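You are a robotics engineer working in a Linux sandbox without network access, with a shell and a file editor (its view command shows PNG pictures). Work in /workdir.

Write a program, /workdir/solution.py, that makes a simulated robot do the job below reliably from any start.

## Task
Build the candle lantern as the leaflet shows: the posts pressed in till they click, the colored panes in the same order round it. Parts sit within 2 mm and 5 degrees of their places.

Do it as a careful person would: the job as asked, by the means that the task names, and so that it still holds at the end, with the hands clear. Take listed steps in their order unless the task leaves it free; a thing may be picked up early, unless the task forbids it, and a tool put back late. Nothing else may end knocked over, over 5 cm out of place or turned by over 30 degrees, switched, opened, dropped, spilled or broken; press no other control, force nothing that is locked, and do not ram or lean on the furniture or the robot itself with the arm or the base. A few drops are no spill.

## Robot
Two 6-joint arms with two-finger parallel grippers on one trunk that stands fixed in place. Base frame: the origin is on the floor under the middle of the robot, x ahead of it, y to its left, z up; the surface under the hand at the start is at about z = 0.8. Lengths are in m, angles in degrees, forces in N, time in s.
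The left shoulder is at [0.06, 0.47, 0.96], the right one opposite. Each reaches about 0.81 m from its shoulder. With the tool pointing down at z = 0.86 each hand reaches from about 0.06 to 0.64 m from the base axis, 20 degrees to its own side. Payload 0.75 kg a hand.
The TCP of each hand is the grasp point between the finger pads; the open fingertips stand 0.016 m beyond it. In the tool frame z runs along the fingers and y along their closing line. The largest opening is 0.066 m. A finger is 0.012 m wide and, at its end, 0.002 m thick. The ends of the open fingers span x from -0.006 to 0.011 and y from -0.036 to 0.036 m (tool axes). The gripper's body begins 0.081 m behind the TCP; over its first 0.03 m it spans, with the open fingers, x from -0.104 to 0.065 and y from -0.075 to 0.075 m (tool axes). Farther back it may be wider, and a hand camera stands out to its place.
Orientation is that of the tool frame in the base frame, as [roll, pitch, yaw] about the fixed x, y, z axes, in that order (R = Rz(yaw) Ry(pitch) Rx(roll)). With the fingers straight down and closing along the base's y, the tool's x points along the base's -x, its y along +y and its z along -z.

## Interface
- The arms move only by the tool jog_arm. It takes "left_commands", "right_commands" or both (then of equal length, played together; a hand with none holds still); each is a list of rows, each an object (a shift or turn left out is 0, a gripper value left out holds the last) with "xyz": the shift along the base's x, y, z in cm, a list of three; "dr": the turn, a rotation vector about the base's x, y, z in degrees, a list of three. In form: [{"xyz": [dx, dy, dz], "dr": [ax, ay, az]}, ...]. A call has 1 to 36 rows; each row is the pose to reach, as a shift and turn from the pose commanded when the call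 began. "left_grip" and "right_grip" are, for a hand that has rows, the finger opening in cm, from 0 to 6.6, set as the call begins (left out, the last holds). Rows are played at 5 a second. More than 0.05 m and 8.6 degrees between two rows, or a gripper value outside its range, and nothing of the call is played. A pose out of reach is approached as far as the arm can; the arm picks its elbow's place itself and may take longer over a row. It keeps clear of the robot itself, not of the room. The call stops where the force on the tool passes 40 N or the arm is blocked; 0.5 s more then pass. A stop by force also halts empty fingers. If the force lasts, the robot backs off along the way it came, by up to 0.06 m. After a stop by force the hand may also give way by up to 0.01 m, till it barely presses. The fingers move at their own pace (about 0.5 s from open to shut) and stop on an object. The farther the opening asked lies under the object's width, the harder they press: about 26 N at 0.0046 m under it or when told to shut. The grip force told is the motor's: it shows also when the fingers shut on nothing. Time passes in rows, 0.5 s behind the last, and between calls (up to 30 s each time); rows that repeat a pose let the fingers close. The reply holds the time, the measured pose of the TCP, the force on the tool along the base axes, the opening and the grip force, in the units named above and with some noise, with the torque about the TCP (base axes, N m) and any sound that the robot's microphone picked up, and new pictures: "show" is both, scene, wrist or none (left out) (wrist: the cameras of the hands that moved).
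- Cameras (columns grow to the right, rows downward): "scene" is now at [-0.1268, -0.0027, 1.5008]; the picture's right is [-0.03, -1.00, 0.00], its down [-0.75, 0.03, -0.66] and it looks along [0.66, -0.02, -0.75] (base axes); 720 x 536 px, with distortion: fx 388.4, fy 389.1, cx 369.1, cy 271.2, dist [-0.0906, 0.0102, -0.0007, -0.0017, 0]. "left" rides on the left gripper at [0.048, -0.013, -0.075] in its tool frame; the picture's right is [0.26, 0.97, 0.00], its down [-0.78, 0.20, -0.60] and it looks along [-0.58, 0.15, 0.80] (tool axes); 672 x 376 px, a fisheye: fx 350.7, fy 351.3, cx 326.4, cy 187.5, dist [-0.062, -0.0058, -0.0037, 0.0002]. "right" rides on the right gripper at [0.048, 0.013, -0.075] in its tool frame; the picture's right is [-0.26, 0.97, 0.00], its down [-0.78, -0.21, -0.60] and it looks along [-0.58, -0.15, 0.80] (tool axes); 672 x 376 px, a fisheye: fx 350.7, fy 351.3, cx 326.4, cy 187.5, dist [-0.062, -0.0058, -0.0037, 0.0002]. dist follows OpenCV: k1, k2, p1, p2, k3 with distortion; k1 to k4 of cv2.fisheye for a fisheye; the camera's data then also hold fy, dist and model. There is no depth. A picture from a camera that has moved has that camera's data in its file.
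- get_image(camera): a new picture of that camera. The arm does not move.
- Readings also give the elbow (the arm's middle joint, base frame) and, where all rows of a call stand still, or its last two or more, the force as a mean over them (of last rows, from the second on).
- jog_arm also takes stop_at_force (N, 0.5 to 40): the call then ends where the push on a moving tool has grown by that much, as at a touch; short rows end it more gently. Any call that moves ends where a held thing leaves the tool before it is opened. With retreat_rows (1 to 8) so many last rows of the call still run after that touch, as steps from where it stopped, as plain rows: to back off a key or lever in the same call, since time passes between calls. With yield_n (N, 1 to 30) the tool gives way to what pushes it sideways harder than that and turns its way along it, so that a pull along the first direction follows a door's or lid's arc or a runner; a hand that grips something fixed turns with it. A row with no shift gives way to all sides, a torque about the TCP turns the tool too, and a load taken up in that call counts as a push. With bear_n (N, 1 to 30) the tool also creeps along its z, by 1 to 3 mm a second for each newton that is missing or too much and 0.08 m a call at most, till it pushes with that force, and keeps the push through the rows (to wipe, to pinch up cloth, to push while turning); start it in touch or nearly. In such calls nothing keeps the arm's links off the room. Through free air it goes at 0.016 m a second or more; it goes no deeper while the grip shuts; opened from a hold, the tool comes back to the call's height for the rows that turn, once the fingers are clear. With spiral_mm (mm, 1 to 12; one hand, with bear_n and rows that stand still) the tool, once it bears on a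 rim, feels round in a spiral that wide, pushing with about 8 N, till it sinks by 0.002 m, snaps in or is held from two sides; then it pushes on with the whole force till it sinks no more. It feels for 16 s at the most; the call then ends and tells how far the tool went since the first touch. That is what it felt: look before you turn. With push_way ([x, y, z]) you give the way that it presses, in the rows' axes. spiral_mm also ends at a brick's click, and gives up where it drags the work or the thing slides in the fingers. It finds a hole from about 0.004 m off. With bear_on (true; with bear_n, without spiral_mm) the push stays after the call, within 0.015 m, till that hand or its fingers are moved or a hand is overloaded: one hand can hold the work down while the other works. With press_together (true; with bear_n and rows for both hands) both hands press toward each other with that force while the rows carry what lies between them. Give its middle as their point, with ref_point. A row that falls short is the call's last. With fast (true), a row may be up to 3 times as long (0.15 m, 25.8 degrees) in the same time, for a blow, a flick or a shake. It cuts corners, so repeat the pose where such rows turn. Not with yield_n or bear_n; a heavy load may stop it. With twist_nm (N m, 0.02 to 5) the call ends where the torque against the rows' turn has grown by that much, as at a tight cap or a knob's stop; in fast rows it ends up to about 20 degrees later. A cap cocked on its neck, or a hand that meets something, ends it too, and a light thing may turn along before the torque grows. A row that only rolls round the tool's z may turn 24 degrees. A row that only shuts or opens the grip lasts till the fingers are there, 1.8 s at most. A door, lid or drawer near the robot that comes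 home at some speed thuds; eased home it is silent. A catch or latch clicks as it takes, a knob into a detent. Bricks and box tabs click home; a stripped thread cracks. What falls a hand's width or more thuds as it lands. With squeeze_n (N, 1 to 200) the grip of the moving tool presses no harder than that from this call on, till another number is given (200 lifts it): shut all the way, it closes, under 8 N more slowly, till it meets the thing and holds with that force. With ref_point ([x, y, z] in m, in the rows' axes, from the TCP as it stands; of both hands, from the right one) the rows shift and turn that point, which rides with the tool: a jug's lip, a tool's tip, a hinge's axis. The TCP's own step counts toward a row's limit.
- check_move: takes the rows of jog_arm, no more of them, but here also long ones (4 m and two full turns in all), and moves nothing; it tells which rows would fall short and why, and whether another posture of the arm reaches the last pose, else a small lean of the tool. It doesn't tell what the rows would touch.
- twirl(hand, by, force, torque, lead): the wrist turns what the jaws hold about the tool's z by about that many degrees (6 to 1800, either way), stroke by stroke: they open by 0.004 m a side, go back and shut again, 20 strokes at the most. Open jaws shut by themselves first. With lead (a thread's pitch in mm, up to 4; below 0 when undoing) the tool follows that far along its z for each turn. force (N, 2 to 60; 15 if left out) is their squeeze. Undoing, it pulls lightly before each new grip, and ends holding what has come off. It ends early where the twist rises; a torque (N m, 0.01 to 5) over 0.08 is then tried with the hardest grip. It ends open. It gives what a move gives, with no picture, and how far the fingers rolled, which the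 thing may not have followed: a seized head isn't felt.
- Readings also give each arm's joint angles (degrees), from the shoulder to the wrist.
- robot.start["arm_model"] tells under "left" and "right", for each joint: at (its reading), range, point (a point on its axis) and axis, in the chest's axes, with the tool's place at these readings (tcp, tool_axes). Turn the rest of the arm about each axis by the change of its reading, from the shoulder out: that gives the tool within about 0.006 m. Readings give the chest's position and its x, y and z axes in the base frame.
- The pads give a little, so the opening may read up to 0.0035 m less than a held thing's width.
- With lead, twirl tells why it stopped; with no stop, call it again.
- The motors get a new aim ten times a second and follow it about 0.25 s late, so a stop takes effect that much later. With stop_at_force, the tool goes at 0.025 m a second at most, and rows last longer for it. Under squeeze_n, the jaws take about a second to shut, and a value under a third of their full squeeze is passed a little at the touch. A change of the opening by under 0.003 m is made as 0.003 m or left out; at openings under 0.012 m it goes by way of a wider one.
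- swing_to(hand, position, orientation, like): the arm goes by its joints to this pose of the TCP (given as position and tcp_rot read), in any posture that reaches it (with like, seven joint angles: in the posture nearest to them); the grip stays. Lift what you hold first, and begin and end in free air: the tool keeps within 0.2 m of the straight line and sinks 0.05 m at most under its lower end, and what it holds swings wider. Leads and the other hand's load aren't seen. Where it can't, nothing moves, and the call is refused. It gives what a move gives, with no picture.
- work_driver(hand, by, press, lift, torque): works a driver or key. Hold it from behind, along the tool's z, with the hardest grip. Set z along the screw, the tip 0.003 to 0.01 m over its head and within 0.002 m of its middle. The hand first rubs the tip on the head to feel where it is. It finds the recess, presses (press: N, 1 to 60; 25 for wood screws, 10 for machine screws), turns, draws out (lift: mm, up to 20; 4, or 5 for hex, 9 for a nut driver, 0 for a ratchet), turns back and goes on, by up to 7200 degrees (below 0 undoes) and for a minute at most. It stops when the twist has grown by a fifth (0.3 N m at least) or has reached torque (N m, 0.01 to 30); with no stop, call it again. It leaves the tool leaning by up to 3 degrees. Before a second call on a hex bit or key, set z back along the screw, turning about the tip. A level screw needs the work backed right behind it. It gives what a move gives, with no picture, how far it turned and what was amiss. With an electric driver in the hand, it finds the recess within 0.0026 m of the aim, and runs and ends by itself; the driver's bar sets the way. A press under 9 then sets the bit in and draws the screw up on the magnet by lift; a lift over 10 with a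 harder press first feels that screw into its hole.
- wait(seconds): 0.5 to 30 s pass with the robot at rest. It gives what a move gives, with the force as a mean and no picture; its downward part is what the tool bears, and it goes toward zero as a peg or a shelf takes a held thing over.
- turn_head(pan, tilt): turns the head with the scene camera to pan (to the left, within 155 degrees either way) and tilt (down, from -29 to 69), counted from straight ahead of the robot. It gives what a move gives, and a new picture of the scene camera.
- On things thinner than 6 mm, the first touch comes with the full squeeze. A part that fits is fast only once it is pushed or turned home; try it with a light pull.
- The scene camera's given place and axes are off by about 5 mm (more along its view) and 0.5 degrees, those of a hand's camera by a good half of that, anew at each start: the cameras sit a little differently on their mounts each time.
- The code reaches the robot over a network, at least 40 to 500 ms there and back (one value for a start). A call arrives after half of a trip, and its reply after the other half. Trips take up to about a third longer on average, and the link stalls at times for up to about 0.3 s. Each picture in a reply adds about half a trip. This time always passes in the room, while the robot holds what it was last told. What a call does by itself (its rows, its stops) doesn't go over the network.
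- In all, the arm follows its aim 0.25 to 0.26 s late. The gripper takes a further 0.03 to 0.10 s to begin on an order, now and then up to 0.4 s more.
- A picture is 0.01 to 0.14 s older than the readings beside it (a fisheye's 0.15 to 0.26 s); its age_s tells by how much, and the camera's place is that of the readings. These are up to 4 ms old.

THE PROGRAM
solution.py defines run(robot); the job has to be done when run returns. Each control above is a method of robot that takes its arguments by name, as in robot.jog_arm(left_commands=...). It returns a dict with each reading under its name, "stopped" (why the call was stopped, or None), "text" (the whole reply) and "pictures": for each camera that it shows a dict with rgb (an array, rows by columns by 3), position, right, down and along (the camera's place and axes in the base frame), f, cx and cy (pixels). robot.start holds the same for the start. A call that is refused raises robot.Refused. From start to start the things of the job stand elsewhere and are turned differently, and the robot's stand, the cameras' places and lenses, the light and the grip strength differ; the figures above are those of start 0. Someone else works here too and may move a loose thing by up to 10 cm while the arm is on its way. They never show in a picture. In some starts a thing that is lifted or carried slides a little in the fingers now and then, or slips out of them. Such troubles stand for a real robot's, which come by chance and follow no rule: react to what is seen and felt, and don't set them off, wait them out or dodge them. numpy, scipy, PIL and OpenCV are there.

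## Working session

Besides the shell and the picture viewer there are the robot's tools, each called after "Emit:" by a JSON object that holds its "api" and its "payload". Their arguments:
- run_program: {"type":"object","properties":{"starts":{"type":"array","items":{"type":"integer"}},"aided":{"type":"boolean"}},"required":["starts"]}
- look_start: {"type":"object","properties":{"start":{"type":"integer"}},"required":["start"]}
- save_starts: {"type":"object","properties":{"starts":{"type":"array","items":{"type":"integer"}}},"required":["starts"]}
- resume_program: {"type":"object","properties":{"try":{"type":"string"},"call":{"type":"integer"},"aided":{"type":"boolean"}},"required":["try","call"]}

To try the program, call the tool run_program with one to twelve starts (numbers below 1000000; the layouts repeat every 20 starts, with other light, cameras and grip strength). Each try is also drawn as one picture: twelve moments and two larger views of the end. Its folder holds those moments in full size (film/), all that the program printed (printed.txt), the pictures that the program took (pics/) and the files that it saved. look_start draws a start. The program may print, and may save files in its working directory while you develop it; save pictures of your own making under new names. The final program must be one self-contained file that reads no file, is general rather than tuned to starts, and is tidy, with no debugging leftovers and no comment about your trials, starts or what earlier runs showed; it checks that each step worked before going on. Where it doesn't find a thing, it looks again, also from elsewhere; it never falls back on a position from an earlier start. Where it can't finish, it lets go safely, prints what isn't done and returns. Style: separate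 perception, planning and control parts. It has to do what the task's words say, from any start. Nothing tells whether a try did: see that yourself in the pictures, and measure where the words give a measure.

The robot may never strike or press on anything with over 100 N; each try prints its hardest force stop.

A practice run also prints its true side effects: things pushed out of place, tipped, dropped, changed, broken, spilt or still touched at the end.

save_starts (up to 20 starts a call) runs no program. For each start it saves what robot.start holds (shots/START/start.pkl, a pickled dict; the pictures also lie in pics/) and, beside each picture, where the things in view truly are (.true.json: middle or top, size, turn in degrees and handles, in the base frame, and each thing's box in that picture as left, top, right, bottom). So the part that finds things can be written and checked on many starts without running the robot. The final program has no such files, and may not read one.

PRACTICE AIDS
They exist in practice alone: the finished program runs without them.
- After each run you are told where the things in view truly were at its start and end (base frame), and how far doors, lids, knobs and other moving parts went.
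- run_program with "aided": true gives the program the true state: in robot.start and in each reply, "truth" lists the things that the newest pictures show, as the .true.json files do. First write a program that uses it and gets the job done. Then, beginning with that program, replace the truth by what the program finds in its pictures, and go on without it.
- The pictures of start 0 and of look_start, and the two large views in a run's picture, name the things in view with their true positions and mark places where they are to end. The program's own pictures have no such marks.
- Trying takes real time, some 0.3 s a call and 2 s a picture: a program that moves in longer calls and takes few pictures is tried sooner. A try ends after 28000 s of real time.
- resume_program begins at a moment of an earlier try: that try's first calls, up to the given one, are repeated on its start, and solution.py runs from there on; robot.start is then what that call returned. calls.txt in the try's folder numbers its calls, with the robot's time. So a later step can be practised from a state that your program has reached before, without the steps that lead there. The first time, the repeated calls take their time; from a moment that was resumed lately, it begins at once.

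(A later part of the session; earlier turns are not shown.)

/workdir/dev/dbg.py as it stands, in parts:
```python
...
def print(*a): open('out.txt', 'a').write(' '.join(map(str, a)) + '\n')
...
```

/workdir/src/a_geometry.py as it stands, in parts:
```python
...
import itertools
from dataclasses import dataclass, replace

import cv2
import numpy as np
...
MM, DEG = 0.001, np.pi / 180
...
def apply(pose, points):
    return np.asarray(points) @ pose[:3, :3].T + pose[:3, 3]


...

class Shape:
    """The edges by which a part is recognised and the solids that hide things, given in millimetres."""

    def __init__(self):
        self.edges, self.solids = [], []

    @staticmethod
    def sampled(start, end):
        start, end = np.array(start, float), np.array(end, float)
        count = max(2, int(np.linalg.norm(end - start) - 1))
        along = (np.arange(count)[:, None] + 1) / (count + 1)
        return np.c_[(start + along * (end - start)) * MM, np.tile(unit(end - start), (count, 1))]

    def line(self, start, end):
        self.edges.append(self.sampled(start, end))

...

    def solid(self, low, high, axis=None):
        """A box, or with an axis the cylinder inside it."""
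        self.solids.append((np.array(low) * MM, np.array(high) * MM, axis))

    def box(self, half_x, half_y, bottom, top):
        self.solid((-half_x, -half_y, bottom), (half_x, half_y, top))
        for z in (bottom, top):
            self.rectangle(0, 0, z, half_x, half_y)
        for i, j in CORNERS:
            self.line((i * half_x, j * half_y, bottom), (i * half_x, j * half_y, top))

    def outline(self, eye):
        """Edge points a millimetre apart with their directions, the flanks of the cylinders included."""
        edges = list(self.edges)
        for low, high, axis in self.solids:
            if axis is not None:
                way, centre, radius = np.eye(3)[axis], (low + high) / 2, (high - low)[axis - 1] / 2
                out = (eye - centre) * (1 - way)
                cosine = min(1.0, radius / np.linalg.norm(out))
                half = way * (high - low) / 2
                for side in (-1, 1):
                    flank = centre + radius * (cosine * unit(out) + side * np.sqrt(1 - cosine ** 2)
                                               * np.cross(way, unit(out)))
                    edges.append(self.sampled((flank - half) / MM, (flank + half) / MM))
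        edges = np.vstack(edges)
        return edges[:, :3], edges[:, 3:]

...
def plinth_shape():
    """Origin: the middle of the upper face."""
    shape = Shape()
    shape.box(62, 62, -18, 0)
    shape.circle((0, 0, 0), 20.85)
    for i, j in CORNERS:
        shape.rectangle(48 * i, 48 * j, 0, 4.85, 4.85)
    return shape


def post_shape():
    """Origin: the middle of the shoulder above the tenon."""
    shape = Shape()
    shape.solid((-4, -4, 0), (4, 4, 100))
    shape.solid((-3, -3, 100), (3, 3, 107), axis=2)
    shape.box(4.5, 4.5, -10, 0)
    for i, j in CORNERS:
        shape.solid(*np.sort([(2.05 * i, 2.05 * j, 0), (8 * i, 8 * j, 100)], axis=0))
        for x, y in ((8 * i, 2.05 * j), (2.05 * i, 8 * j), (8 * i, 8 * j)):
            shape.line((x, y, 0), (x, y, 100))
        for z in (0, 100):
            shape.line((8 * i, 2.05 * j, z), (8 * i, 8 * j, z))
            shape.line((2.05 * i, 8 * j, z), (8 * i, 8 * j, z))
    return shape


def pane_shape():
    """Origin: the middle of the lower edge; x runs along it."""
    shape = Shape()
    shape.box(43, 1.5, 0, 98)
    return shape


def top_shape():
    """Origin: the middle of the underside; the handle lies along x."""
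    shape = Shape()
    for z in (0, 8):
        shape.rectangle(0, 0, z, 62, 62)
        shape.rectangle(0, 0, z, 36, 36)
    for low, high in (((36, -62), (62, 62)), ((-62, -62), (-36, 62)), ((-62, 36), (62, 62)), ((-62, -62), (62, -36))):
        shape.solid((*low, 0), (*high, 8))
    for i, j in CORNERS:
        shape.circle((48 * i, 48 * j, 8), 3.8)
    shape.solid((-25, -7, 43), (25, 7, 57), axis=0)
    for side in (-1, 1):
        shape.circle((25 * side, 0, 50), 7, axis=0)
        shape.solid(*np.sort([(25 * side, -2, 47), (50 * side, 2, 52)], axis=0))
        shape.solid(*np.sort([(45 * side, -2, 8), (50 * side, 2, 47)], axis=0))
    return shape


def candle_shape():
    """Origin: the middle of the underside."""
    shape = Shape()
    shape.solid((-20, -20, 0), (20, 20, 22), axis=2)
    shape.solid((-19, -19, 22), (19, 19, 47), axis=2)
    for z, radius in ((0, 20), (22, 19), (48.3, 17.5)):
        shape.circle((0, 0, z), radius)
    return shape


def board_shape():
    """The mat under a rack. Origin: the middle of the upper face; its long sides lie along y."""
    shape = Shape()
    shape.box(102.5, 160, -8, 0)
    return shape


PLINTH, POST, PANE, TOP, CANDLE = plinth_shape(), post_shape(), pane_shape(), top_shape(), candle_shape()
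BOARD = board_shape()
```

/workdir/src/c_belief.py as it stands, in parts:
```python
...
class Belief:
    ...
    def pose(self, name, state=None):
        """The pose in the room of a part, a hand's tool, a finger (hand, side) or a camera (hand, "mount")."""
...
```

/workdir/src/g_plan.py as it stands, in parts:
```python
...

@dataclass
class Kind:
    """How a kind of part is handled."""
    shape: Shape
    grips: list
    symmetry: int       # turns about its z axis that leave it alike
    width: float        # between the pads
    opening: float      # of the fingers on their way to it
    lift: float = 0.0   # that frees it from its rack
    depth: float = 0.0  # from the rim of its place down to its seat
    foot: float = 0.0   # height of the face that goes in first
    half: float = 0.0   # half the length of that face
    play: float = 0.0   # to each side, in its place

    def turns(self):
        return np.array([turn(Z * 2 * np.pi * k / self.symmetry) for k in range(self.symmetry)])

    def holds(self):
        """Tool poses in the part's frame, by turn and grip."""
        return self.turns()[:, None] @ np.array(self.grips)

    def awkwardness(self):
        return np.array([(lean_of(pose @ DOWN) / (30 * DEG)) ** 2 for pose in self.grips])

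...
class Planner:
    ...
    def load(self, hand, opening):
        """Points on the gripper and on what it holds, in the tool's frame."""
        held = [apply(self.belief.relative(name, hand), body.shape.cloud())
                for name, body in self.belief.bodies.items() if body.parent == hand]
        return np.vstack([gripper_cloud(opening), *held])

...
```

```bash
cd /workdir && cat dev/truth.py dev/dbg.py dev/y1.py dev/mk.sh dev/lib.py dev/mock.py dev/p3.py dev/s1.py dev/s2.py
```

```text
# ---- development helpers: seeding from the truth
TRUE_KINDS = {'lantern plinth': ('plinth', 9), 'votive candle': ('candle', -24), 'lantern top': ('top', -28.5), 'grooved post': ('post', -50.5)}
TRUE_KINDS.update({c + ' pane': (c + ' pane', -49) for c in ('pink', 'blue', 'green', 'yellow')})
def true_pose(t):
    name, dz = TRUE_KINDS[t['name']]
    R = turn(Z * t['yaw'] * DEG)
    return name, posed(R, np.array(t['centre']) + Z * dz * MM)
def seed(belief, planner, truth):
    posts = sorted([t for t in truth if t['name'] == 'grooved post'], key=lambda t: t['centre'][1])
    for t in truth:
        if t['name'] in TRUE_KINDS:
            name, pose = true_pose(t)
            if name == 'post': name = ('first', 'second', 'third', 'fourth')[posts.index(t)] + ' post'
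            belief.place(name, kind_of(name).shape, pose, spread(4, .5 if name == 'plinth' else 1, .2 if name == 'plinth' else 1, 2))
    posts = [belief.pose(n) for n in belief.bodies if n.endswith('post')]; panes = [belief.pose(n) for n in belief.bodies if n.endswith('pane')]
    planner.boards = [level(*np.mean(posts, 0)[:2, 3], BOARD_TOP, wrap(yaw_of(posts[0]), np.pi / 2)) @ shift(x=-.055), level(*np.mean(panes, 0)[:2, 3], BOARD_TOP, wrap(yaw_of(panes[0]), np.pi / 2)) @ shift(y=.065)]


# ---- development helpers
import pickle, time
np.set_printoptions(linewidth=200, suppress=True, precision=2)
class Logged:
    def __init__(s, robot):
        s.r, s.start, s.Refused, s.log = robot, robot.start, robot.Refused, [('start', {}, robot.start)]
    def __getattr__(s, name):
        def f(**kw):
            out = getattr(s.r, name)(**kw)
            s.log.append((name, kw, out))
            return out
        return f
    def save(s):
        slim = [(n, k, {a: b for a, b in r.items() if a != 'pictures'}) for n, k, r in s.log]
        pickle.dump(slim, open('log.pkl', 'wb'))
def truth_of(reply, name, near=None):
    ts = [t for t in reply.get('truth', []) if name in t['name']]
    if near is not None: ts.sort(key=lambda t: np.linalg.norm(np.array(t['centre'][:2]) - near[:2]))
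    return [(t['centre'], t['yaw'], t['tilt']) for t in ts[:1]]
def fmt(T):
    s = step_of(T); return '%s mm %s deg' % ((s[:3] / MM).round(2), (s[3:] / DEG).round(1))
def overlay(belief, hand, picture, names, tag):
    im = cv2.resize((255 * (picture.rgb[:, :, ::-1] / 255.) ** .7).astype(np.uint8), None, fx=2, fy=2, interpolation=cv2.INTER_CUBIC)
    for k, n in enumerate(names):
        T = belief.relative(n, (hand, 'mount')); P, D = belief.visible_edges(picture, (hand, 'mount'), n, belief.bodies[n].shape, T)
        for u in picture.project(apply(T, P)):
            cv2.circle(im, tuple(np.round(((u + .5) * 2 - .5) * 16).astype(int).tolist()), 14, [(0, 255, 0), (255, 255, 0), (255, 0, 255), (0, 255, 255)][k % 4], -1, cv2.LINE_AA, 4)
    cv2.imwrite('ov_%s.jpg' % tag, im[::-1, ::-1])
def dbg_look(self, *names):
    pic = self.rig.picture(self.hand); n = len(self.rig.robot.log) - 1
    before = pickle.dumps((self.belief.mean, self.belief.covariance, self.belief.blocks, {k: (b.pose, b.parent, b.slack) for k, b in self.belief.bodies.items()}, self.belief.joints, self.belief.openings, self.belief.mounts))
    open('bel_%03d.pkl' % n, 'wb').write(pickle.dumps((self.hand, names, before)))
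    seen = self.belief.observe(self.hand, pic, names)
    overlay(self.belief, self.hand, pic, names, '%03d_%s' % (n, self.hand))
    print('  look', n, self.hand, ' '.join('%s:%d/%.2f' % (k, v.points, v.match) for k, v in seen.items()))
    return seen
Arm.look = dbg_look
def status(arm, tag=''):
    r = arm.rig.reply; h = arm.hand
    print(tag, '#%d t%.0f' % (len(arm.rig.robot.log) - 1, r['time_s']), 'F', r[h + '_contact_force'], 'w', r[h + '_width'], r['stopped'] or '', *[(k, r[k]) for k in r if not k.startswith(('left_', 'right_', 'chest', 'head', 'time', 'text', 'truth', 'pict', 'stopp')) and 'allow' not in k])
def run(robot):
    robot = Logged(robot)
    try: experiment(robot)
    finally: robot.save()
import builtins
def print(*a): open('out.txt', 'a').write(' '.join(map(str, a)) + '\n')
note = print
def true_offset(builder, name, seat):
    r = builder.rig.robot.log[-1][2]; tr = r.get('truth') or []
    pl = [true_pose(t)[1] for t in tr if t['name'] == 'lantern plinth']
    P = builder.belief.pose('plinth') @ seat
    ts = [t for t in tr if t['name'] in TRUE_KINDS and name.endswith(true_pose(t)[0])]
    if not ts: return 'no truth'
    t = min(ts, key=lambda t: np.linalg.norm(true_pose(t)[1][:3, 3] - P[:3, 3]))
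    return 'true', t['centre'], t['yaw'], t['tilt'], ('rel', (apply(inverse(pl[0]), true_pose(t)[1][:3, 3]) / MM).round(1).tolist()) if pl else ''
def experiment(robot):
    b = Builder(robot)
    def survey():
        seed(b.belief, b.planner, robot.start['truth'])
    b.survey = survey
    try: b.build()
    except Exception:
        import traceback; print(traceback.format_exc())
    print('END', b.rig.reply['time_s'])
#!/bin/bash
cd /workdir; cat src/[a-y]_*.py dev/truth.py dev/dbg.py "$@" > solution.py; python3 -m py_compile solution.py && echo built
import glob,pickle,json,sys,time
from scipy.optimize import least_squares
exec(''.join(open(f).read() for f in sorted(glob.glob('/workdir/src/[a-y]_*.py'))))
np.set_printoptions(linewidth=200,suppress=True,precision=2)
def rtool(r,h): return posed(Rotation.from_euler('xyz',r[h+'_tcp_rot'],degrees=True).as_matrix(),r[h+'_position'])
def drawpts(pic,sets,scale=2,gamma=0.7):
    im=cv2.resize((255*(np.clip(pic.rgb[:,:,::-1],0,255)/255.)**gamma).astype(np.uint8),None,fx=scale,fy=scale,interpolation=cv2.INTER_CUBIC)
    for uv,col in sets:
        for u in np.asarray(uv).reshape(-1,2):
            if np.all(np.abs(u)<5000): cv2.circle(im,tuple(np.round(((u+0.5)*scale-0.5)*16).astype(int)),14,col,-1,cv2.LINE_AA,4)
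    return im
def sheet(path,ims,cols):
    H=max(i.shape[0] for i in ims);W=max(i.shape[1] for i in ims);M=np.zeros((-(-len(ims)//cols)*H,cols*W,3),np.uint8)
    for k,im in enumerate(ims): r,c=divmod(k,cols); M[r*H:r*H+im.shape[0],c*W:c*W+im.shape[1]]=im
    cv2.imwrite(path,M)
def label(im,t,y=14): cv2.putText(im,t,(4,y),0,0.5,(0,0,255),1); return im
def commands(L,h):
    """per call: (index, list of commanded joints per row, reply)"""
    K=Linkage(h); aim=rtool(L[0][2],h); out=[]
    for i,(n,k,r) in enumerate(L):
        if n=='swing_to' and k['hand']==h: aim=posed(Rotation.from_euler('xyz',k['orientation'],degrees=True).as_matrix(),k['position']); out.append((i,np.array([K.solve(aim)]),r)) if 'like' in k else 0
        if h+'_commands' in k:
            P=[posed(turn(np.array(c['dr'])*DEG)@aim,aim[:3,3]+np.array(c['xyz'])/100) for c in k[h+'_commands']]; aim=P[-1]
            if r['stopped']: aim=rtool(r,h)
            out.append((i,np.array([K.solve(p) for p in P]),r))
    return out
class _R: pass
def armof(h):
    a=Arm.__new__(Arm); a.linkage=Linkage(h); return a
SHAPES=lambda n: kind_of(n).shape
def loadpic(path):
    d=json.load(open(path[:-4]+'.json')); d['rgb']=cv2.imread(path)[:,:,::-1]; return d
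def lookdata(run,n):
    """belief before look n, the picture, hand, names"""
    hand,names,before=pickle.load(open(f'{run}/bel_{n:03d}.pkl','rb')); mean,cov,blocks,bodies,joints,openings,mounts=pickle.loads(before)
    B=Belief(mounts); B.mean,B.covariance,B.blocks,B.joints,B.openings=mean,cov,blocks,joints,openings
    for k,(p,par,sl) in bodies.items(): B.bodies[k]=Body(SHAPES(k),p,par,sl)
    L=pickle.load(open(run+'/log.pkl','rb')); k=sum(1 for x in L[:n+1] if x[0]=='get_image' and x[1]['camera']==hand)
    return B,Picture(loadpic(sorted(glob.glob(f'{run}/pics/*_{hand}.png'))[k])),hand,names
def zoom(pic,sets,centre,half,size=600,flip=True):
    s=size/(2*half); x,y=centre
    M=np.array([[s,0,-(x-half)*s+(s-1)/2*0],[0,s,-(y-half)*s]]); im=cv2.warpAffine((255*(pic.rgb[:,:,::-1]/255.)**.7).astype(np.uint8),M,(size,size),flags=cv2.INTER_CUBIC)
    for uv,col in sets:
        for u in np.asarray(uv).reshape(-1,2):
            if np.all(np.abs(u)<3000): cv2.circle(im,tuple(np.round((M@[*u,1])*16).astype(int).tolist()),18,col,-1,cv2.LINE_AA,4)
    return im[::-1,::-1].copy() if flip else im
import sys,os,pickle,json
os.makedirs('/workdir/tmp/mock',exist_ok=True); os.chdir('/workdir/tmp/mock')
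exec(open('/workdir/solution.py').read())
class Mock:
    class Refused(Exception): pass
    def __init__(s,n):
        s.start=pickle.load(open(f'/workdir/shots/{n}/start.pkl','rb')); s.start['truth']=json.load(open(f'/workdir/shots/{n}/pics/000_scene.true.json'))['things']
        s.aim={h:read_pose(s.start,h) for h in HANDS}; s.w={h:.066 for h in HANDS}; s.t=0; s.q={h:Linkage(h).solve(s.aim[h]) for h in HANDS}; s.pics=0
    def reply(s):
        r={'time_s':s.t,'stopped':None,'heard':'snap','truth':[]}
        for h in HANDS:
            T=Linkage(h).tool(s.q[h]); r[h+'_position']=T[:3,3]; r[h+'_tcp_rot']=Rotation.from_matrix(T[:3,:3]).as_euler('xyz',degrees=True); r[h+'_width']=max(s.w[h],.036 if s.w[h]==0 else 0); r[h+'_contact_force']=[0,0,0]
        return r
    def settle(s,h):
        a=Arm.__new__(Arm); a.linkage=Linkage(h); c=a.linkage.solve(s.aim[h]); c=2*c-a.resting(c)
        if np.any(c<Linkage.LOW-3*DEG) or np.any(c>Linkage.HIGH+3*DEG): print('LIMIT',h,c/DEG)
        s.q[h]=s.q[h]+.05*(c-s.q[h]); s.q[h]=np.clip(s.q[h],c-Arm.BAND,c+Arm.BAND)
    def swing_to(s,hand,position,orientation):
        s.aim[hand]=posed(Rotation.from_euler('xyz',orientation,degrees=True).as_matrix(),position); s.settle(hand); s.t+=1; return s.reply()
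    def jog_arm(s,**k):
        for h in HANDS:
            if h+'_commands' in k:
                a=s.aim[h]; assert 1<=len(k[h+'_commands'])<=36
                for c in k[h+'_commands']:
                    n=posed(turn(np.array(c['dr'])*DEG)@a,a[:3,3]+np.array(c['xyz'])/100); d,g=gap_between(s.aim[h],n); assert d<.05 and g<8.6*DEG; s.aim[h]=n; s.settle(h); s.t+=.2
                if h+'_grip' in k: s.w[h]=k[h+'_grip']/100
        s.t+=.7; return s.reply()
def look(self,*names): self.rig.robot.r.t+=1; self.rig.robot.r.pics+=1; return {n:Sighting(100,1) for n in names}
Arm.look=look
for n in map(int,sys.argv[1:]):
    if os.path.exists('out.txt'): os.remove('out.txt')
    m=Mock(n); t0=time.process_time(); run(m); o=open('out.txt').read(); builtins.print(n,'cpu %.0f'%(time.process_time()-t0),'pics',m.pics,'limits',o.count('LIMIT'),o[o.find('Traceback'):] if 'Traceback' in o else o.splitlines()[-1])
__name__='x'
exec(open('/workdir/dev/p1.py').read())
def desc(T): return '(%.3f %.3f %.0f)'%(*T[:2,3],yaw_of(T)/DEG)
for n in map(int,sys.argv[1:]):
    B,P,tr=setup(n); t0=time.process_time(); o=[]; print(n,'plinth',desc(P.lantern))
    for k,step in enumerate(STEPS):
        stage=[s for s in STEPS[k:] if s.hand==step.hand]
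        goal=P.better_stand(stage)
        if goal is not None:
            print('   slide before',step.name,desc(P.lantern),'->',desc(goal),'t %.1f'%(time.process_time()-t0))
            for i in range(5):
                d=step_of(inverse(P.lantern)@goal)
                if np.linalg.norm(d[:3])<.006 and abs(d[5])<3*DEG: break
                st=P.choose_stroke(goal,step.hand)
                if st is None: print('      NO STROKE'); break
                hand,name,hold,stands=st
                print('      stroke',hand,name,'tilt %.0f'%(lean_of(hold@DOWN)/DEG),len(stands),desc(stands[-1]),'gap %.1f'%(P.stand_gaps(stands).min()/MM))
                B.place('plinth',PLINTH,stands[-1]@inverse(P.quarter),spread(1,1,1,1))
        hold=P.choose_hold(step)
        if hold is None: o.append(step.name+':NOHOLD(%s)'%np.isfinite(P.pick_costs(step)).sum()); B.place(step.name,step.kind.shape,P.lantern@step.seat,spread(1,1,1,1),'plinth'); continue
        K=B.linkages[step.hand]; B.joints[step.hand]=K.solve(B.pose(step.name)@hold); q0=B.joints[step.hand]
        B.attach(step.name,step.hand,spread(1,1,1,1))
        seat=P.choose_seat(step)
        if seat is None: o.append(step.name+':NOSEAT'); seat=P.quarter@step.seat
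        else: o.append('%s:%.0f/e%.0f,%.0f'%(step.name.split()[0],lean_of(hold@DOWN)/DEG,q0[2]/DEG,K.solve(B.pose('plinth')@seat@hold)[2]/DEG))
        B.place(step.name,step.kind.shape,B.pose('plinth')@seat,spread(1,1,1,1),'plinth')
    print('  ',' '.join(o),'t %.1f'%(time.process_time()-t0))
exec(open('/workdir/dev/lib.py').read())
def shot(n):
    return Picture(loadpic(f'/workdir/shots/{n}/pics/000_scene.png')), json.load(open(f'/workdir/shots/{n}/pics/000_scene.true.json'))['things']
if __name__=='__main__':
    ims=[]
    for n in range(20,40):
        pic,tr=shot(n); p=np.mean([t['centre'] for t in tr if t['name'].endswith(' pane')],0)
        c=pic.project(apply(inverse(pic.pose),p+(.24,.1,.07))); ims.append(label(zoom(pic,[],c,110,380,False)[30:330].copy(),str(n)))
    sheet('tmp/m.jpg',ims,5)
    for n in (0,20,40,1,21,41): print(n,[(t['centre'],t['yaw']) for t in shot(n)[1] if t['name'] in('lantern plinth','votive candle')])
    print(np.array([[*pickle.load(open(f'shots/{n}/start.pkl','rb'))['left_position'],*pickle.load(open(f'shots/{n}/start.pkl','rb'))['right_position']] for n in range(60)]).T.round(2)[:,:20])
__name__='x'
exec(open('/workdir/dev/s1.py').read()); exec(open('/workdir/dev/truth.py').read())
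def corners(sol):
    low,high,axis=sol
    if axis is None: return np.array(list(itertools.product(*zip(low,high))))
    a=np.linspace(0,2*np.pi,12,endpoint=False)[:,None]; u,v=np.eye(3)[[axis-2,axis-1]]; ring=(low+high)/2+(high-low)[axis-1]/2*(np.cos(a)*u+np.sin(a)*v); h=np.eye(3)[axis]*(high-low)/2
    return np.vstack([ring-h,ring+h])
CL=['table','mat','walnut','white','gold','pink','blue','green','yellow']
def labels(n):
    pic,tr=shot(n); V=inverse(pic.pose); items=[]
    class P: pass
    B=Belief({h:np.eye(4) for h in HANDS}); seed(B,P,tr)
    lab=np.full(pic.rgb.shape[:2],-1,np.int16)
    def paint(pts,c): cv2.fillConvexPoly(lab,cv2.convexHull(np.round(pic.project(apply(V,pts))*16).astype(np.int32)),c,8,4)
    bx=np.mean([b[0,3] for b in P.boards]); by=np.mean([b[1,3] for b in P.boards])
    for y in np.arange(-.5,.6,.1): paint(np.array([(bx+i,by+y+j,.8) for i in(-.09,.11) for j in (0,.1)]),0)
    for b in P.boards: paint(apply(b,corners(BOARD.solids[0])),1)
    paint(apply(P.boards[0],[(.055+i,j,z) for i in(-.02,.02) for j in(-.15,.15) for z in (0,.012)]),0)
    for name,body in sorted(B.bodies.items(),key=lambda kv:-np.linalg.norm(kv[1].pose[:3,3]-pic.pose[:3,3])):
        tilt=[t['tilt'] for t in tr if t['name']=='votive candle'][0]
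        for k,s in enumerate(body.shape.solids):
            c={'candle':(4,3)[k%2] if tilt<5 else -1,'top':2 if k<4 else 3 if k==4 else -1,'plinth':2,'post':2 if k!=1 else -1}.get(name.split()[-1]) if not name.endswith('pane') else CL.index(name.split()[0])
            paint(apply(body.pose,corners(s)),c)
        if name=='plinth': paint(apply(body.pose,corners((np.array([-.021,-.021,-.001]),np.array([.021,.021,0]),2))),-1)
    rgb=pic.rgb; lg=np.log(rgb+8); wal=((lg[...,0]-lg[...,2]>.2)&(rgb[...,1]<.62*np.median(rgb[lab==0][:,1]))).astype(np.float32)-.5
    m=(lab==2).astype(np.float32); r=cv2.matchTemplate(wal,m[10:-10,10:-10],cv2.TM_CCORR); dy,dx=np.array(np.unravel_index(r.argmax(),r.shape))-10
    lab=np.roll(lab,(dy,dx),(0,1)); core=(cv2.erode(lab,np.ones((3,3)))==cv2.dilate(lab,np.ones((3,3))))
    arm=cv2.dilate(((np.ptp(lg,axis=2)<.16)&(rgb.mean(2)<.55*np.median(rgb[lab==0]))).astype(np.uint8),np.ones((5,5)))>0
    return pic,np.where(core&~arm,lab,-1),(dx,dy)
if sys.argv[1:]==['go']:
    out=[]
    for n in range(60):
        pic,lab,d=labels(n); out.append((pic.rgb[lab>=0].astype(np.uint8),lab[lab>=0]))
        if n%4==0: print(n,d,' '.join('%s%s'%(c[:2],np.median(pic.rgb[lab==k],0).astype(int).tolist() if (lab==k).any() else '') for k,c in enumerate(CL)).replace(', ',','))
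    pickle.dump(out,open('tmp/col.pkl','wb'))
    cols=[(120,190,230),(150,150,110),(20,50,110),(200,200,200),(0,120,200),(200,100,255),(255,100,0),(0,170,0),(0,220,220)]
    im=np.full((600,1500,3),255,np.uint8); rnd=np.random.default_rng(0)
    for rgb,lab in out:
        lg=np.log(rgb+8.); lg-=np.median(lg[lab==0],0)
        for k in range(9):
            for v in rnd.permutation(lg[lab==k])[:25]:
                cv2.circle(im,(int(350+500*(v[0]-v[1])),int(400-400*(v[2]-v[1]))),1,cols[k],-1); cv2.circle(im,(int(1150+500*(v[0]-v[1])),int(120-280*v[1])),1,cols[k],-1)
    cv2.imwrite('tmp/p.png',im)
```

```bash
cd /workdir && ls runs runs/008_start0/pics | head -60; cat dev/mont.py; cat dev/p1.py; python3 dev/mont.py tmp/m.jpg 2 1.3 0 runs/008_start0/pics/004_scene.png runs/008_start2/pics/004_scene.png runs/008_start11/pics/004_scene.png shots/12/pics/000_scene.png
```

```text
runs:
002_start0
003_start0
004_start0
005_start0
006_start0
007_start0
008_start0
008_start11
008_start2
009_start0
009_start4
009_start8
010_start18
010_start4
011_start18
011_start4
011_start7
012_start18
012_start4
013_start4
014_start4
015_start4
016_start0
017_start4
018_start0
018_start11
018_start2

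runs/008_start0/pics:
000_left.json
000_left.png
000_right.json
000_right.png
000_scene.json
000_scene.png
004_scene.json
004_scene.png
006_left.json
006_left.png
008_left.json
008_left.png
009_left.json
009_left.png
010_left.json
010_left.png
012_left.json
012_left.png
013_left.json
013_left.png
015_left.json
015_left.png
016_left.json
016_left.png
017_left.json
017_left.png
019_left.json
019_left.png
021_left.json
021_left.png
import sys, cv2, numpy as np
# usage: mont.py out cols scale rot files...
out,cols,scale,rot=sys.argv[1],int(sys.argv[2]),float(sys.argv[3]),int(sys.argv[4])
ims=[]
for f in sys.argv[5:]:
    im=cv2.imread(f)
    if rot and 'scene' not in f: im=im[::-1,::-1].copy()
    im=cv2.resize(im,None,fx=scale,fy=scale,interpolation=cv2.INTER_CUBIC if scale>1 else cv2.INTER_AREA)
    cv2.putText(im,f.split('/')[-1][:-4],(4,14),0,0.5,(0,0,255),1)
    ims.append(im)
H=max(i.shape[0] for i in ims);W=max(i.shape[1] for i in ims)
rows=-(-len(ims)//cols)
M=np.zeros((rows*H,cols*W,3),np.uint8)
for k,im in enumerate(ims):
    r,c=divmod(k,cols); M[r*H:r*H+im.shape[0],c*W:c*W+im.shape[1]]=im
cv2.imwrite(out,M)
exec(open('/workdir/dev/lib.py').read()); exec(open('/workdir/dev/truth.py').read())
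def setup(n):
    st=pickle.load(open(f'/workdir/shots/{n}/start.pkl','rb'))
    B=Belief({h: inverse(rtool(st,h))@Picture(st['pictures'][h]).pose for h in HANDS})
    for h in HANDS: B.joints[h]=B.linkages[h].solve(posed(DOWN,(.3,.6 if h=='left' else -.6,1.08))); B.openings[h]=.066
    P=Planner(B); tr=json.load(open(f'/workdir/shots/{n}/pics/000_scene.true.json'))['things']; seed(B,P,tr); return B,P,tr
if __name__=='__main__':
  for n in range(20):
    B,P,tr=setup(n); print(n,len(B.bodies),len(P.boards),[ (t['name'],t['tilt']) for t in tr if t['tilt']>2 and t['name'] in TRUE_KINDS], 'missing',{s.name for s in STEPS}-set(B.bodies))
```

View /workdir/tmp/m.jpg

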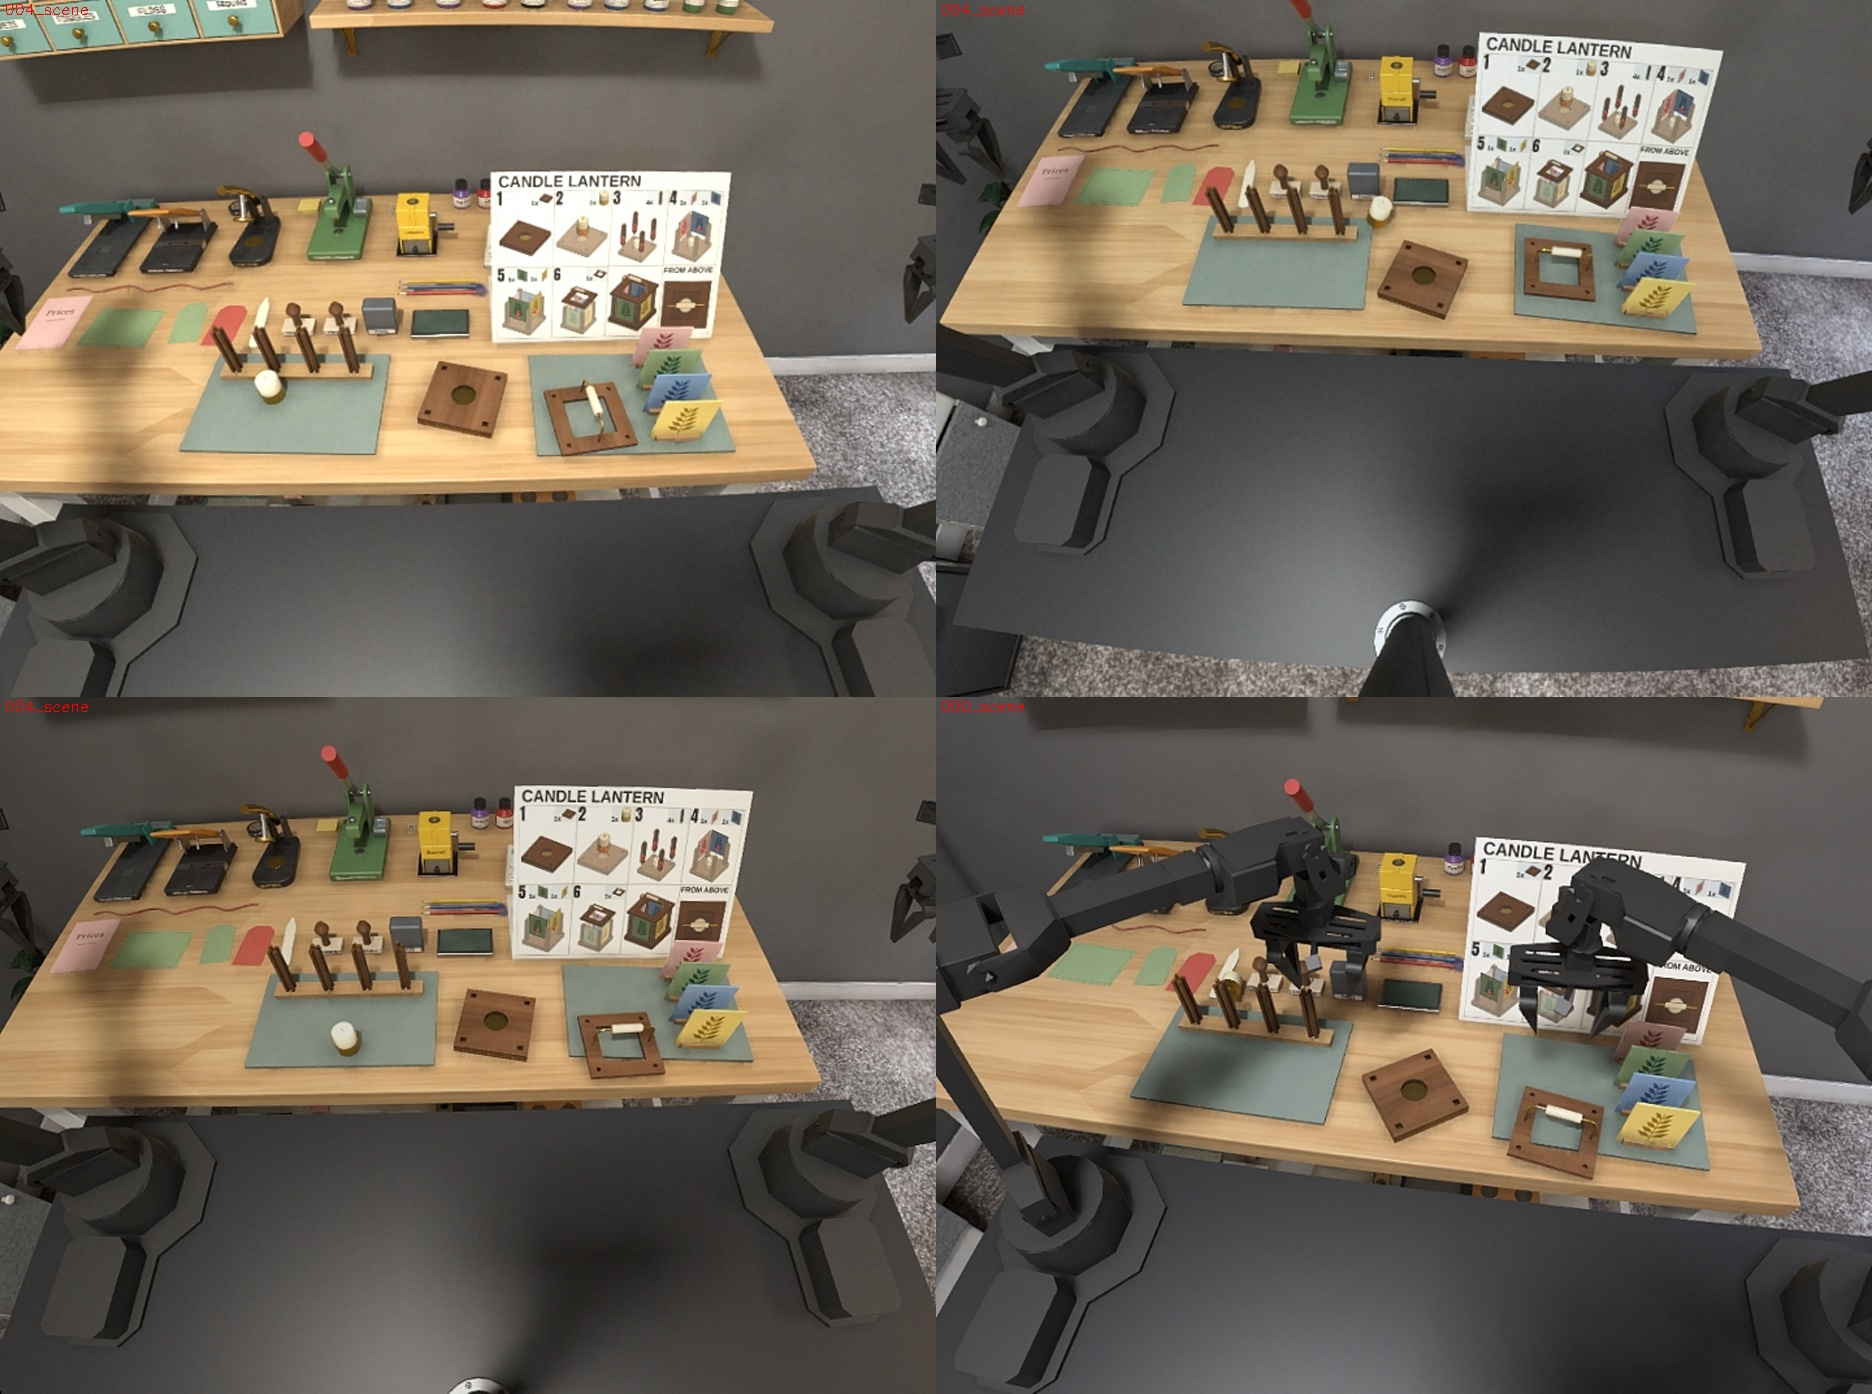

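```bash
cd /workdir && grep -E "RESULT|=====|END" runs/018_start0/out.txt | cut -c1-230; ls -la --time-style=full-iso runs/018_start0 | head -8; ls -la --time-style=full-iso runs/018_start0/pics | sed -n '4p;$p'; cat > tmp/c.py <<'E'
import pickle,numpy as np
np.set_printoptions(precision=2,suppress=True,linewidth=200)
out=pickle.load(open('tmp/col.pkl','rb')); CL=['table','mat','walnut','white','gold','pink','blue','green','yellow']
M=np.array([[1,-1,0],[0,-1,1],[0,1,0.]])
for k,c in enumerate(CL):
    med=[];al=[]
    for rgb,lab in out:
        lg=np.log(rgb+8.); lg-=np.median(lg[lab==1],0); ok=(lab==k)&(rgb.max(1)<250)
        if ok.sum()>10 and ok.sum()>.7*(lab==k).sum(): med.append(np.median(lg[ok],0)); al.append(lg[ok][::max(1,ok.sum()//200)]@M.T)
    al=np.vstack(al); print(c,len(med),'logrgb',np.median(med,0),'feat',np.median(al,0),'mad',1.48*np.median(np.abs(al-np.median(al,0)),0),'between',(np.array(med)@M.T).std(0), 'corr',np.corrcoef(al.T)[2,:2])
E
python3 tmp/c.py
```

```text
===== candle
RESULT candle Sighting(points=92, match=0.6304347826086957) [ 0.7   0.02 -0.65] mm [-0.3  0.2  0. ] deg ('true', [0.379, 0.016, 0.831], 44.0, 0, ('rel', [-1.0, -0.3, -11.0]))
===== first post
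RESULT first post Sighting(points=91, match=0.9120879120879121) [ 0.57  0.7  -1.7 ] mm [0.5 0.1 0.7] deg ('true', [0.32, -0.018, 0.869], 165.0, 0, ('rel', [47.2, 47.9, 0.5]))
===== second post
RESULT second post Sighting(points=86, match=0.9651162790697675) [ 1.42  0.64 -3.37] mm [ 0.2  0.1 -0.2] deg ('true', [0.344, 0.075, 0.869], 165.0, 0, ('rel', [48.1, -48.2, 0.5]))
===== third post
RESULT third post Sighting(points=107, match=0.9906542056074766) [ 0.53 -0.31 -1.24] mm [ 0.   0.8 -0.8] deg ('true', [0.412, -0.042, 0.869], -16.0, 0, ('rel', [-47.9, 47.2, 0.5]))
===== fourth post
RESULT fourth post Sighting(points=86, match=0.9651162790697675) [ 0.94  0.1  -3.06] mm [-0.1  0.4 -0.4] deg ('true', [0.437, 0.05, 0.869], 76.0, 0, ('rel', [-48.2, -48.1, 0.5]))
===== pink pane
RESULT pink pane Sighting(points=93, match=0.978494623655914) [-0.17 -0.17  0.42] mm [-0.1 -0.3  0.3] deg ('true', [0.291, -0.015, 0.867], 88.0, 0, ('rel', [48.0, 0.7, -0.0]))
===== blue pane
RESULT blue pane Sighting(points=56, match=0.9821428571428571) [0.18 0.11 0.68] mm [-0.2 -0.2 -0.2] deg ('true', [0.341, 0.032, 0.867], -2.0, 0, ('rel', [-0.3, -48.0, -0.0]))
===== green pane
RESULT green pane Sighting(points=76, match=0.9868421052631579) [ 0.16  0.27 -1.15] mm [0.1 0.1 0.2] deg ('true', [0.337, -0.064, 0.867], 178.0, 0, ('rel', [0.3, 48.0, -0.0]))
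===== yellow pane
RESULT yellow pane Sighting(points=71, match=1.0) [ 0.1  -0.17  0.8 ] mm [ 0.  -0.  -0.1] deg ('true', [0.387, -0.018, 0.867], 88.0, 0, ('rel', [-48.0, 0.3, -0.0]))
===== top
RESULT top Sighting(points=271, match=0.966789667896679) [ 0.18 -0.17  0.69] mm [0.  0.2 0.1] deg ('true', [0.338, -0.016, 0.947], 178.0, 0, ('rel', [1.0, 0.0, 100.5]))
END 635.2
total 33888
drwxr-xr-x  4 agent agent   12288 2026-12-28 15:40:24.001619618 +0000 .
drwxr-xr-x 29 agent agent    4096 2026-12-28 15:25:31.941659679 +0000 ..
-rw-r--r--  1 agent agent   87133 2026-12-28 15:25:43.108683209 +0000 bel_005.pkl
-rw-r--r--  1 agent agent   87133 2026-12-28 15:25:47.685921244 +0000 bel_007.pkl
-rw-r--r--  1 agent agent   87160 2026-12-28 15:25:54.560815876 +0000 bel_009.pkl
-rw-r--r--  1 agent agent   87160 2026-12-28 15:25:59.415660341 +0000 bel_011.pkl
-rw-r--r--  1 agent agent   87210 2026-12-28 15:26:06.321425971 +0000 bel_015.pkl
-rw-r--r-- 1 agent agent    274 1970-01-01 00:00:00.000000000 +0000 000_left.json
-rw-r--r-- 1 agent agent 328149 1970-01-01 00:00:00.000000000 +0000 354_right.png
table 50 logrgb [ 0.42  0.17 -0.07] feat [ 0.26 -0.24  0.15] mad [0.02 0.03 0.11] between [0.01 0.01 0.03] corr [-0.13  0.17]
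mat 60 logrgb [0. 0. 0.] feat [-0.  0.  0.] mad [0.01 0.01 0.09] between [0. 0. 0.] corr [-0.33  0.48]
walnut 60 logrgb [-0.1  -0.51 -0.78] feat [ 0.4  -0.28 -0.52] mad [0.03 0.05 0.21] between [0.01 0.01 0.08] corr [-0.48  0.64]
white 29 logrgb [0.36 0.23 0.14] feat [ 0.13 -0.09  0.23] mad [0.02 0.03 0.22] between [0.02 0.03 0.16] corr [-0.64  0.79]
gold 45 logrgb [-0.43 -0.65 -1.36] feat [ 0.26 -0.76 -0.63] mad [0.07 0.16 0.28] between [0.08 0.11 0.25] corr [0.13 0.35]
pink 59 logrgb [-0.01 -0.32 -0.36] feat [ 0.31 -0.02 -0.32] mad [0.03 0.04 0.29] between [0.02 0.02 0.16] corr [-0.54  0.58]
blue 60 logrgb [-0.27 -0.17  0.05] feat [-0.09  0.22 -0.22] mad [0.03 0.03 0.21] between [0.03 0.03 0.13] corr [ 0.28 -0.3 ]
green 60 logrgb [-0.28 -0.23 -0.43] feat [-0.05 -0.21 -0.3 ] mad [0.03 0.04 0.28] between [0.01 0.02 0.18] corr [0.17 0.24]
yellow 54 logrgb [ 0.4   0.2  -0.27] feat [ 0.21 -0.47  0.13] mad [0.03 0.05 0.2 ] between [0.01 0.02 0.12] corr [-0.74  0.58]
```

```bash
cd /workdir && python3 - <<'E'
import re
s=open('src/a_geometry.py').read()
old=s[s.index('class Shape:'):s.index('    @staticmethod\n    def sampled')]
new='''@dataclass
class Solid:
    """A box, or with an axis the cylinder inside it."""
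    low: np.ndarray
    high: np.ndarray
    axis: int
    colour: str

    def corners(self):
        if self.axis is None:
            return np.array(list(itertools.product(*zip(self.low, self.high))))
        angle, (u, v, w) = np.arange(0, 360, 30)[:, None] * DEG, np.eye(3)[[self.axis - 2, self.axis - 1, self.axis]]
        ring = np.cos(angle) * u + np.sin(angle) * v
        return (self.low + self.high) / 2 + np.vstack([ring - w, ring + w]) * (self.high - self.low) / 2


class Shape:
    """The edges by which a part is recognised and the solids that hide things, given in millimetres."""

    def __init__(self, colour):
        self.colour, self.edges, self.solids = colour, [], []

'''
s=s.replace(old,new)
s=s.replace('''    def solid(self, low, high, axis=None):
        """A box, or with an axis the cylinder inside it."""
        self.solids.append((np.array(low) * MM, np.array(high) * MM, axis))
''','''    def solid(self, low, high, axis=None, colour=None):
        self.solids.append(Solid(np.array(low) * MM, np.array(high) * MM, axis, colour or self.colour))
''')
s=s.replace('''    def outline(self, eye):''','''    def joined(self, other, pose):
        """This shape with another that is fixed to it, square and upright."""
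        shape = Shape(self.colour)
        shape.edges = self.edges + [np.c_[apply(pose, edge[:, :3]), edge[:, 3:] @ pose[:3, :3].T] for edge in other.edges]
        shape.solids = self.solids + [Solid(*np.sort(apply(pose, [solid.low, solid.high]), axis=0), solid.axis, solid.colour)
                                      for solid in other.solids]
        return shape

    def outline(self, eye):''')
s=s.replace('''        for low, high, axis in self.solids:
            if axis is not None:
                way,''','''        for low, high, axis, _ in self.solids:
            if axis is not None:
                way,''')
s=s.replace('''        for low, high, axis in self.solids:
            near, far''','''        for low, high, axis, _ in self.solids:
            near, far''')
s=s.replace('''@dataclass
class Solid:''','''class Solid(NamedTuple):''')
s=s.replace('from dataclasses import dataclass, replace\n','from dataclasses import dataclass, replace\nfrom typing import NamedTuple\n')
s=s.replace('''face."""
    shape = Shape()
    shape.box(62''','''face."""
    shape = Shape("walnut")
    shape.box(62''')
s=s.replace('''tenon."""
    shape = Shape()''','''tenon."""
    shape = Shape("walnut")''')
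s=s.replace('''def pane_shape():
    """Origin: the middle of the lower edge; x runs along it."""
    shape = Shape()''','''def pane_shape(colour):
    """Origin: the middle of the lower edge; x runs along it."""
    shape = Shape(colour)''')
s=s.replace('''along x."""
    shape = Shape()''','''along x."""
    shape = Shape("walnut")''')
s=s.replace('shape.solid((-25, -7, 43), (25, 7, 57), axis=0)','shape.solid((-25, -7, 43), (25, 7, 57), axis=0, colour="white")')
s=s.replace('''(50 * side, 2, 52)], axis=0))''','''(50 * side, 2, 52)], axis=0), colour="gold")''').replace('''(50 * side, 2, 47)], axis=0))''','''(50 * side, 2, 47)], axis=0), colour="gold")''')
s=s.replace('''underside."""
    shape = Shape()
    shape.solid((-20, -20, 0), (20, 20, 22), axis=2)''','''underside."""
    shape = Shape("white")
    shape.solid((-20, -20, 0), (20, 20, 22), axis=2, colour="gold")''')
s=s.replace('''along y."""
    shape = Shape()''','''along y."""
    shape = Shape("mat")''')
s=s.replace('''PLINTH, POST, PANE, TOP, CANDLE = plinth_shape(), post_shape(), pane_shape(), top_shape(), candle_shape()
BOARD = board_shape()''','''PLINTH, POST, TOP, CANDLE, BOARD = plinth_shape(), post_shape(), top_shape(), candle_shape(), board_shape()
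PANES = {colour: pane_shape(colour) for colour in ("pink", "blue", "green", "yellow")}''')
open('src/a_geometry.py','w').write(s)
s=open('src/b_picture.py').read(); print(s[-300:])
E
grep -n "Shape()" src/*.py; grep -n "PANE\b" src/*.py dev/truth.py dev/dbg.py dev/lib.py
```

```text
1, len(offsets) - 2)
        before, peak, after = (slope[rows, best + k] for k in (-1, 0, 1))
        fine = np.clip((before - after) / (before - 2 * peak + after - 1e-9) / 2, -1, 1) * 0.25
        return offsets[best] + fine, peaks[rows, best] * np.clip((contrast[rows, best] - 0.04) / 0.12, 0, 1)

src/c_belief.py:9:    shape = Shape()
src/g_plan.py:47:    "pane": Kind(PANE, [grip(-20, 86, 0), grip(12, 86, 15), grip(6, 87, 25), grip(8, 88, 35)],
```

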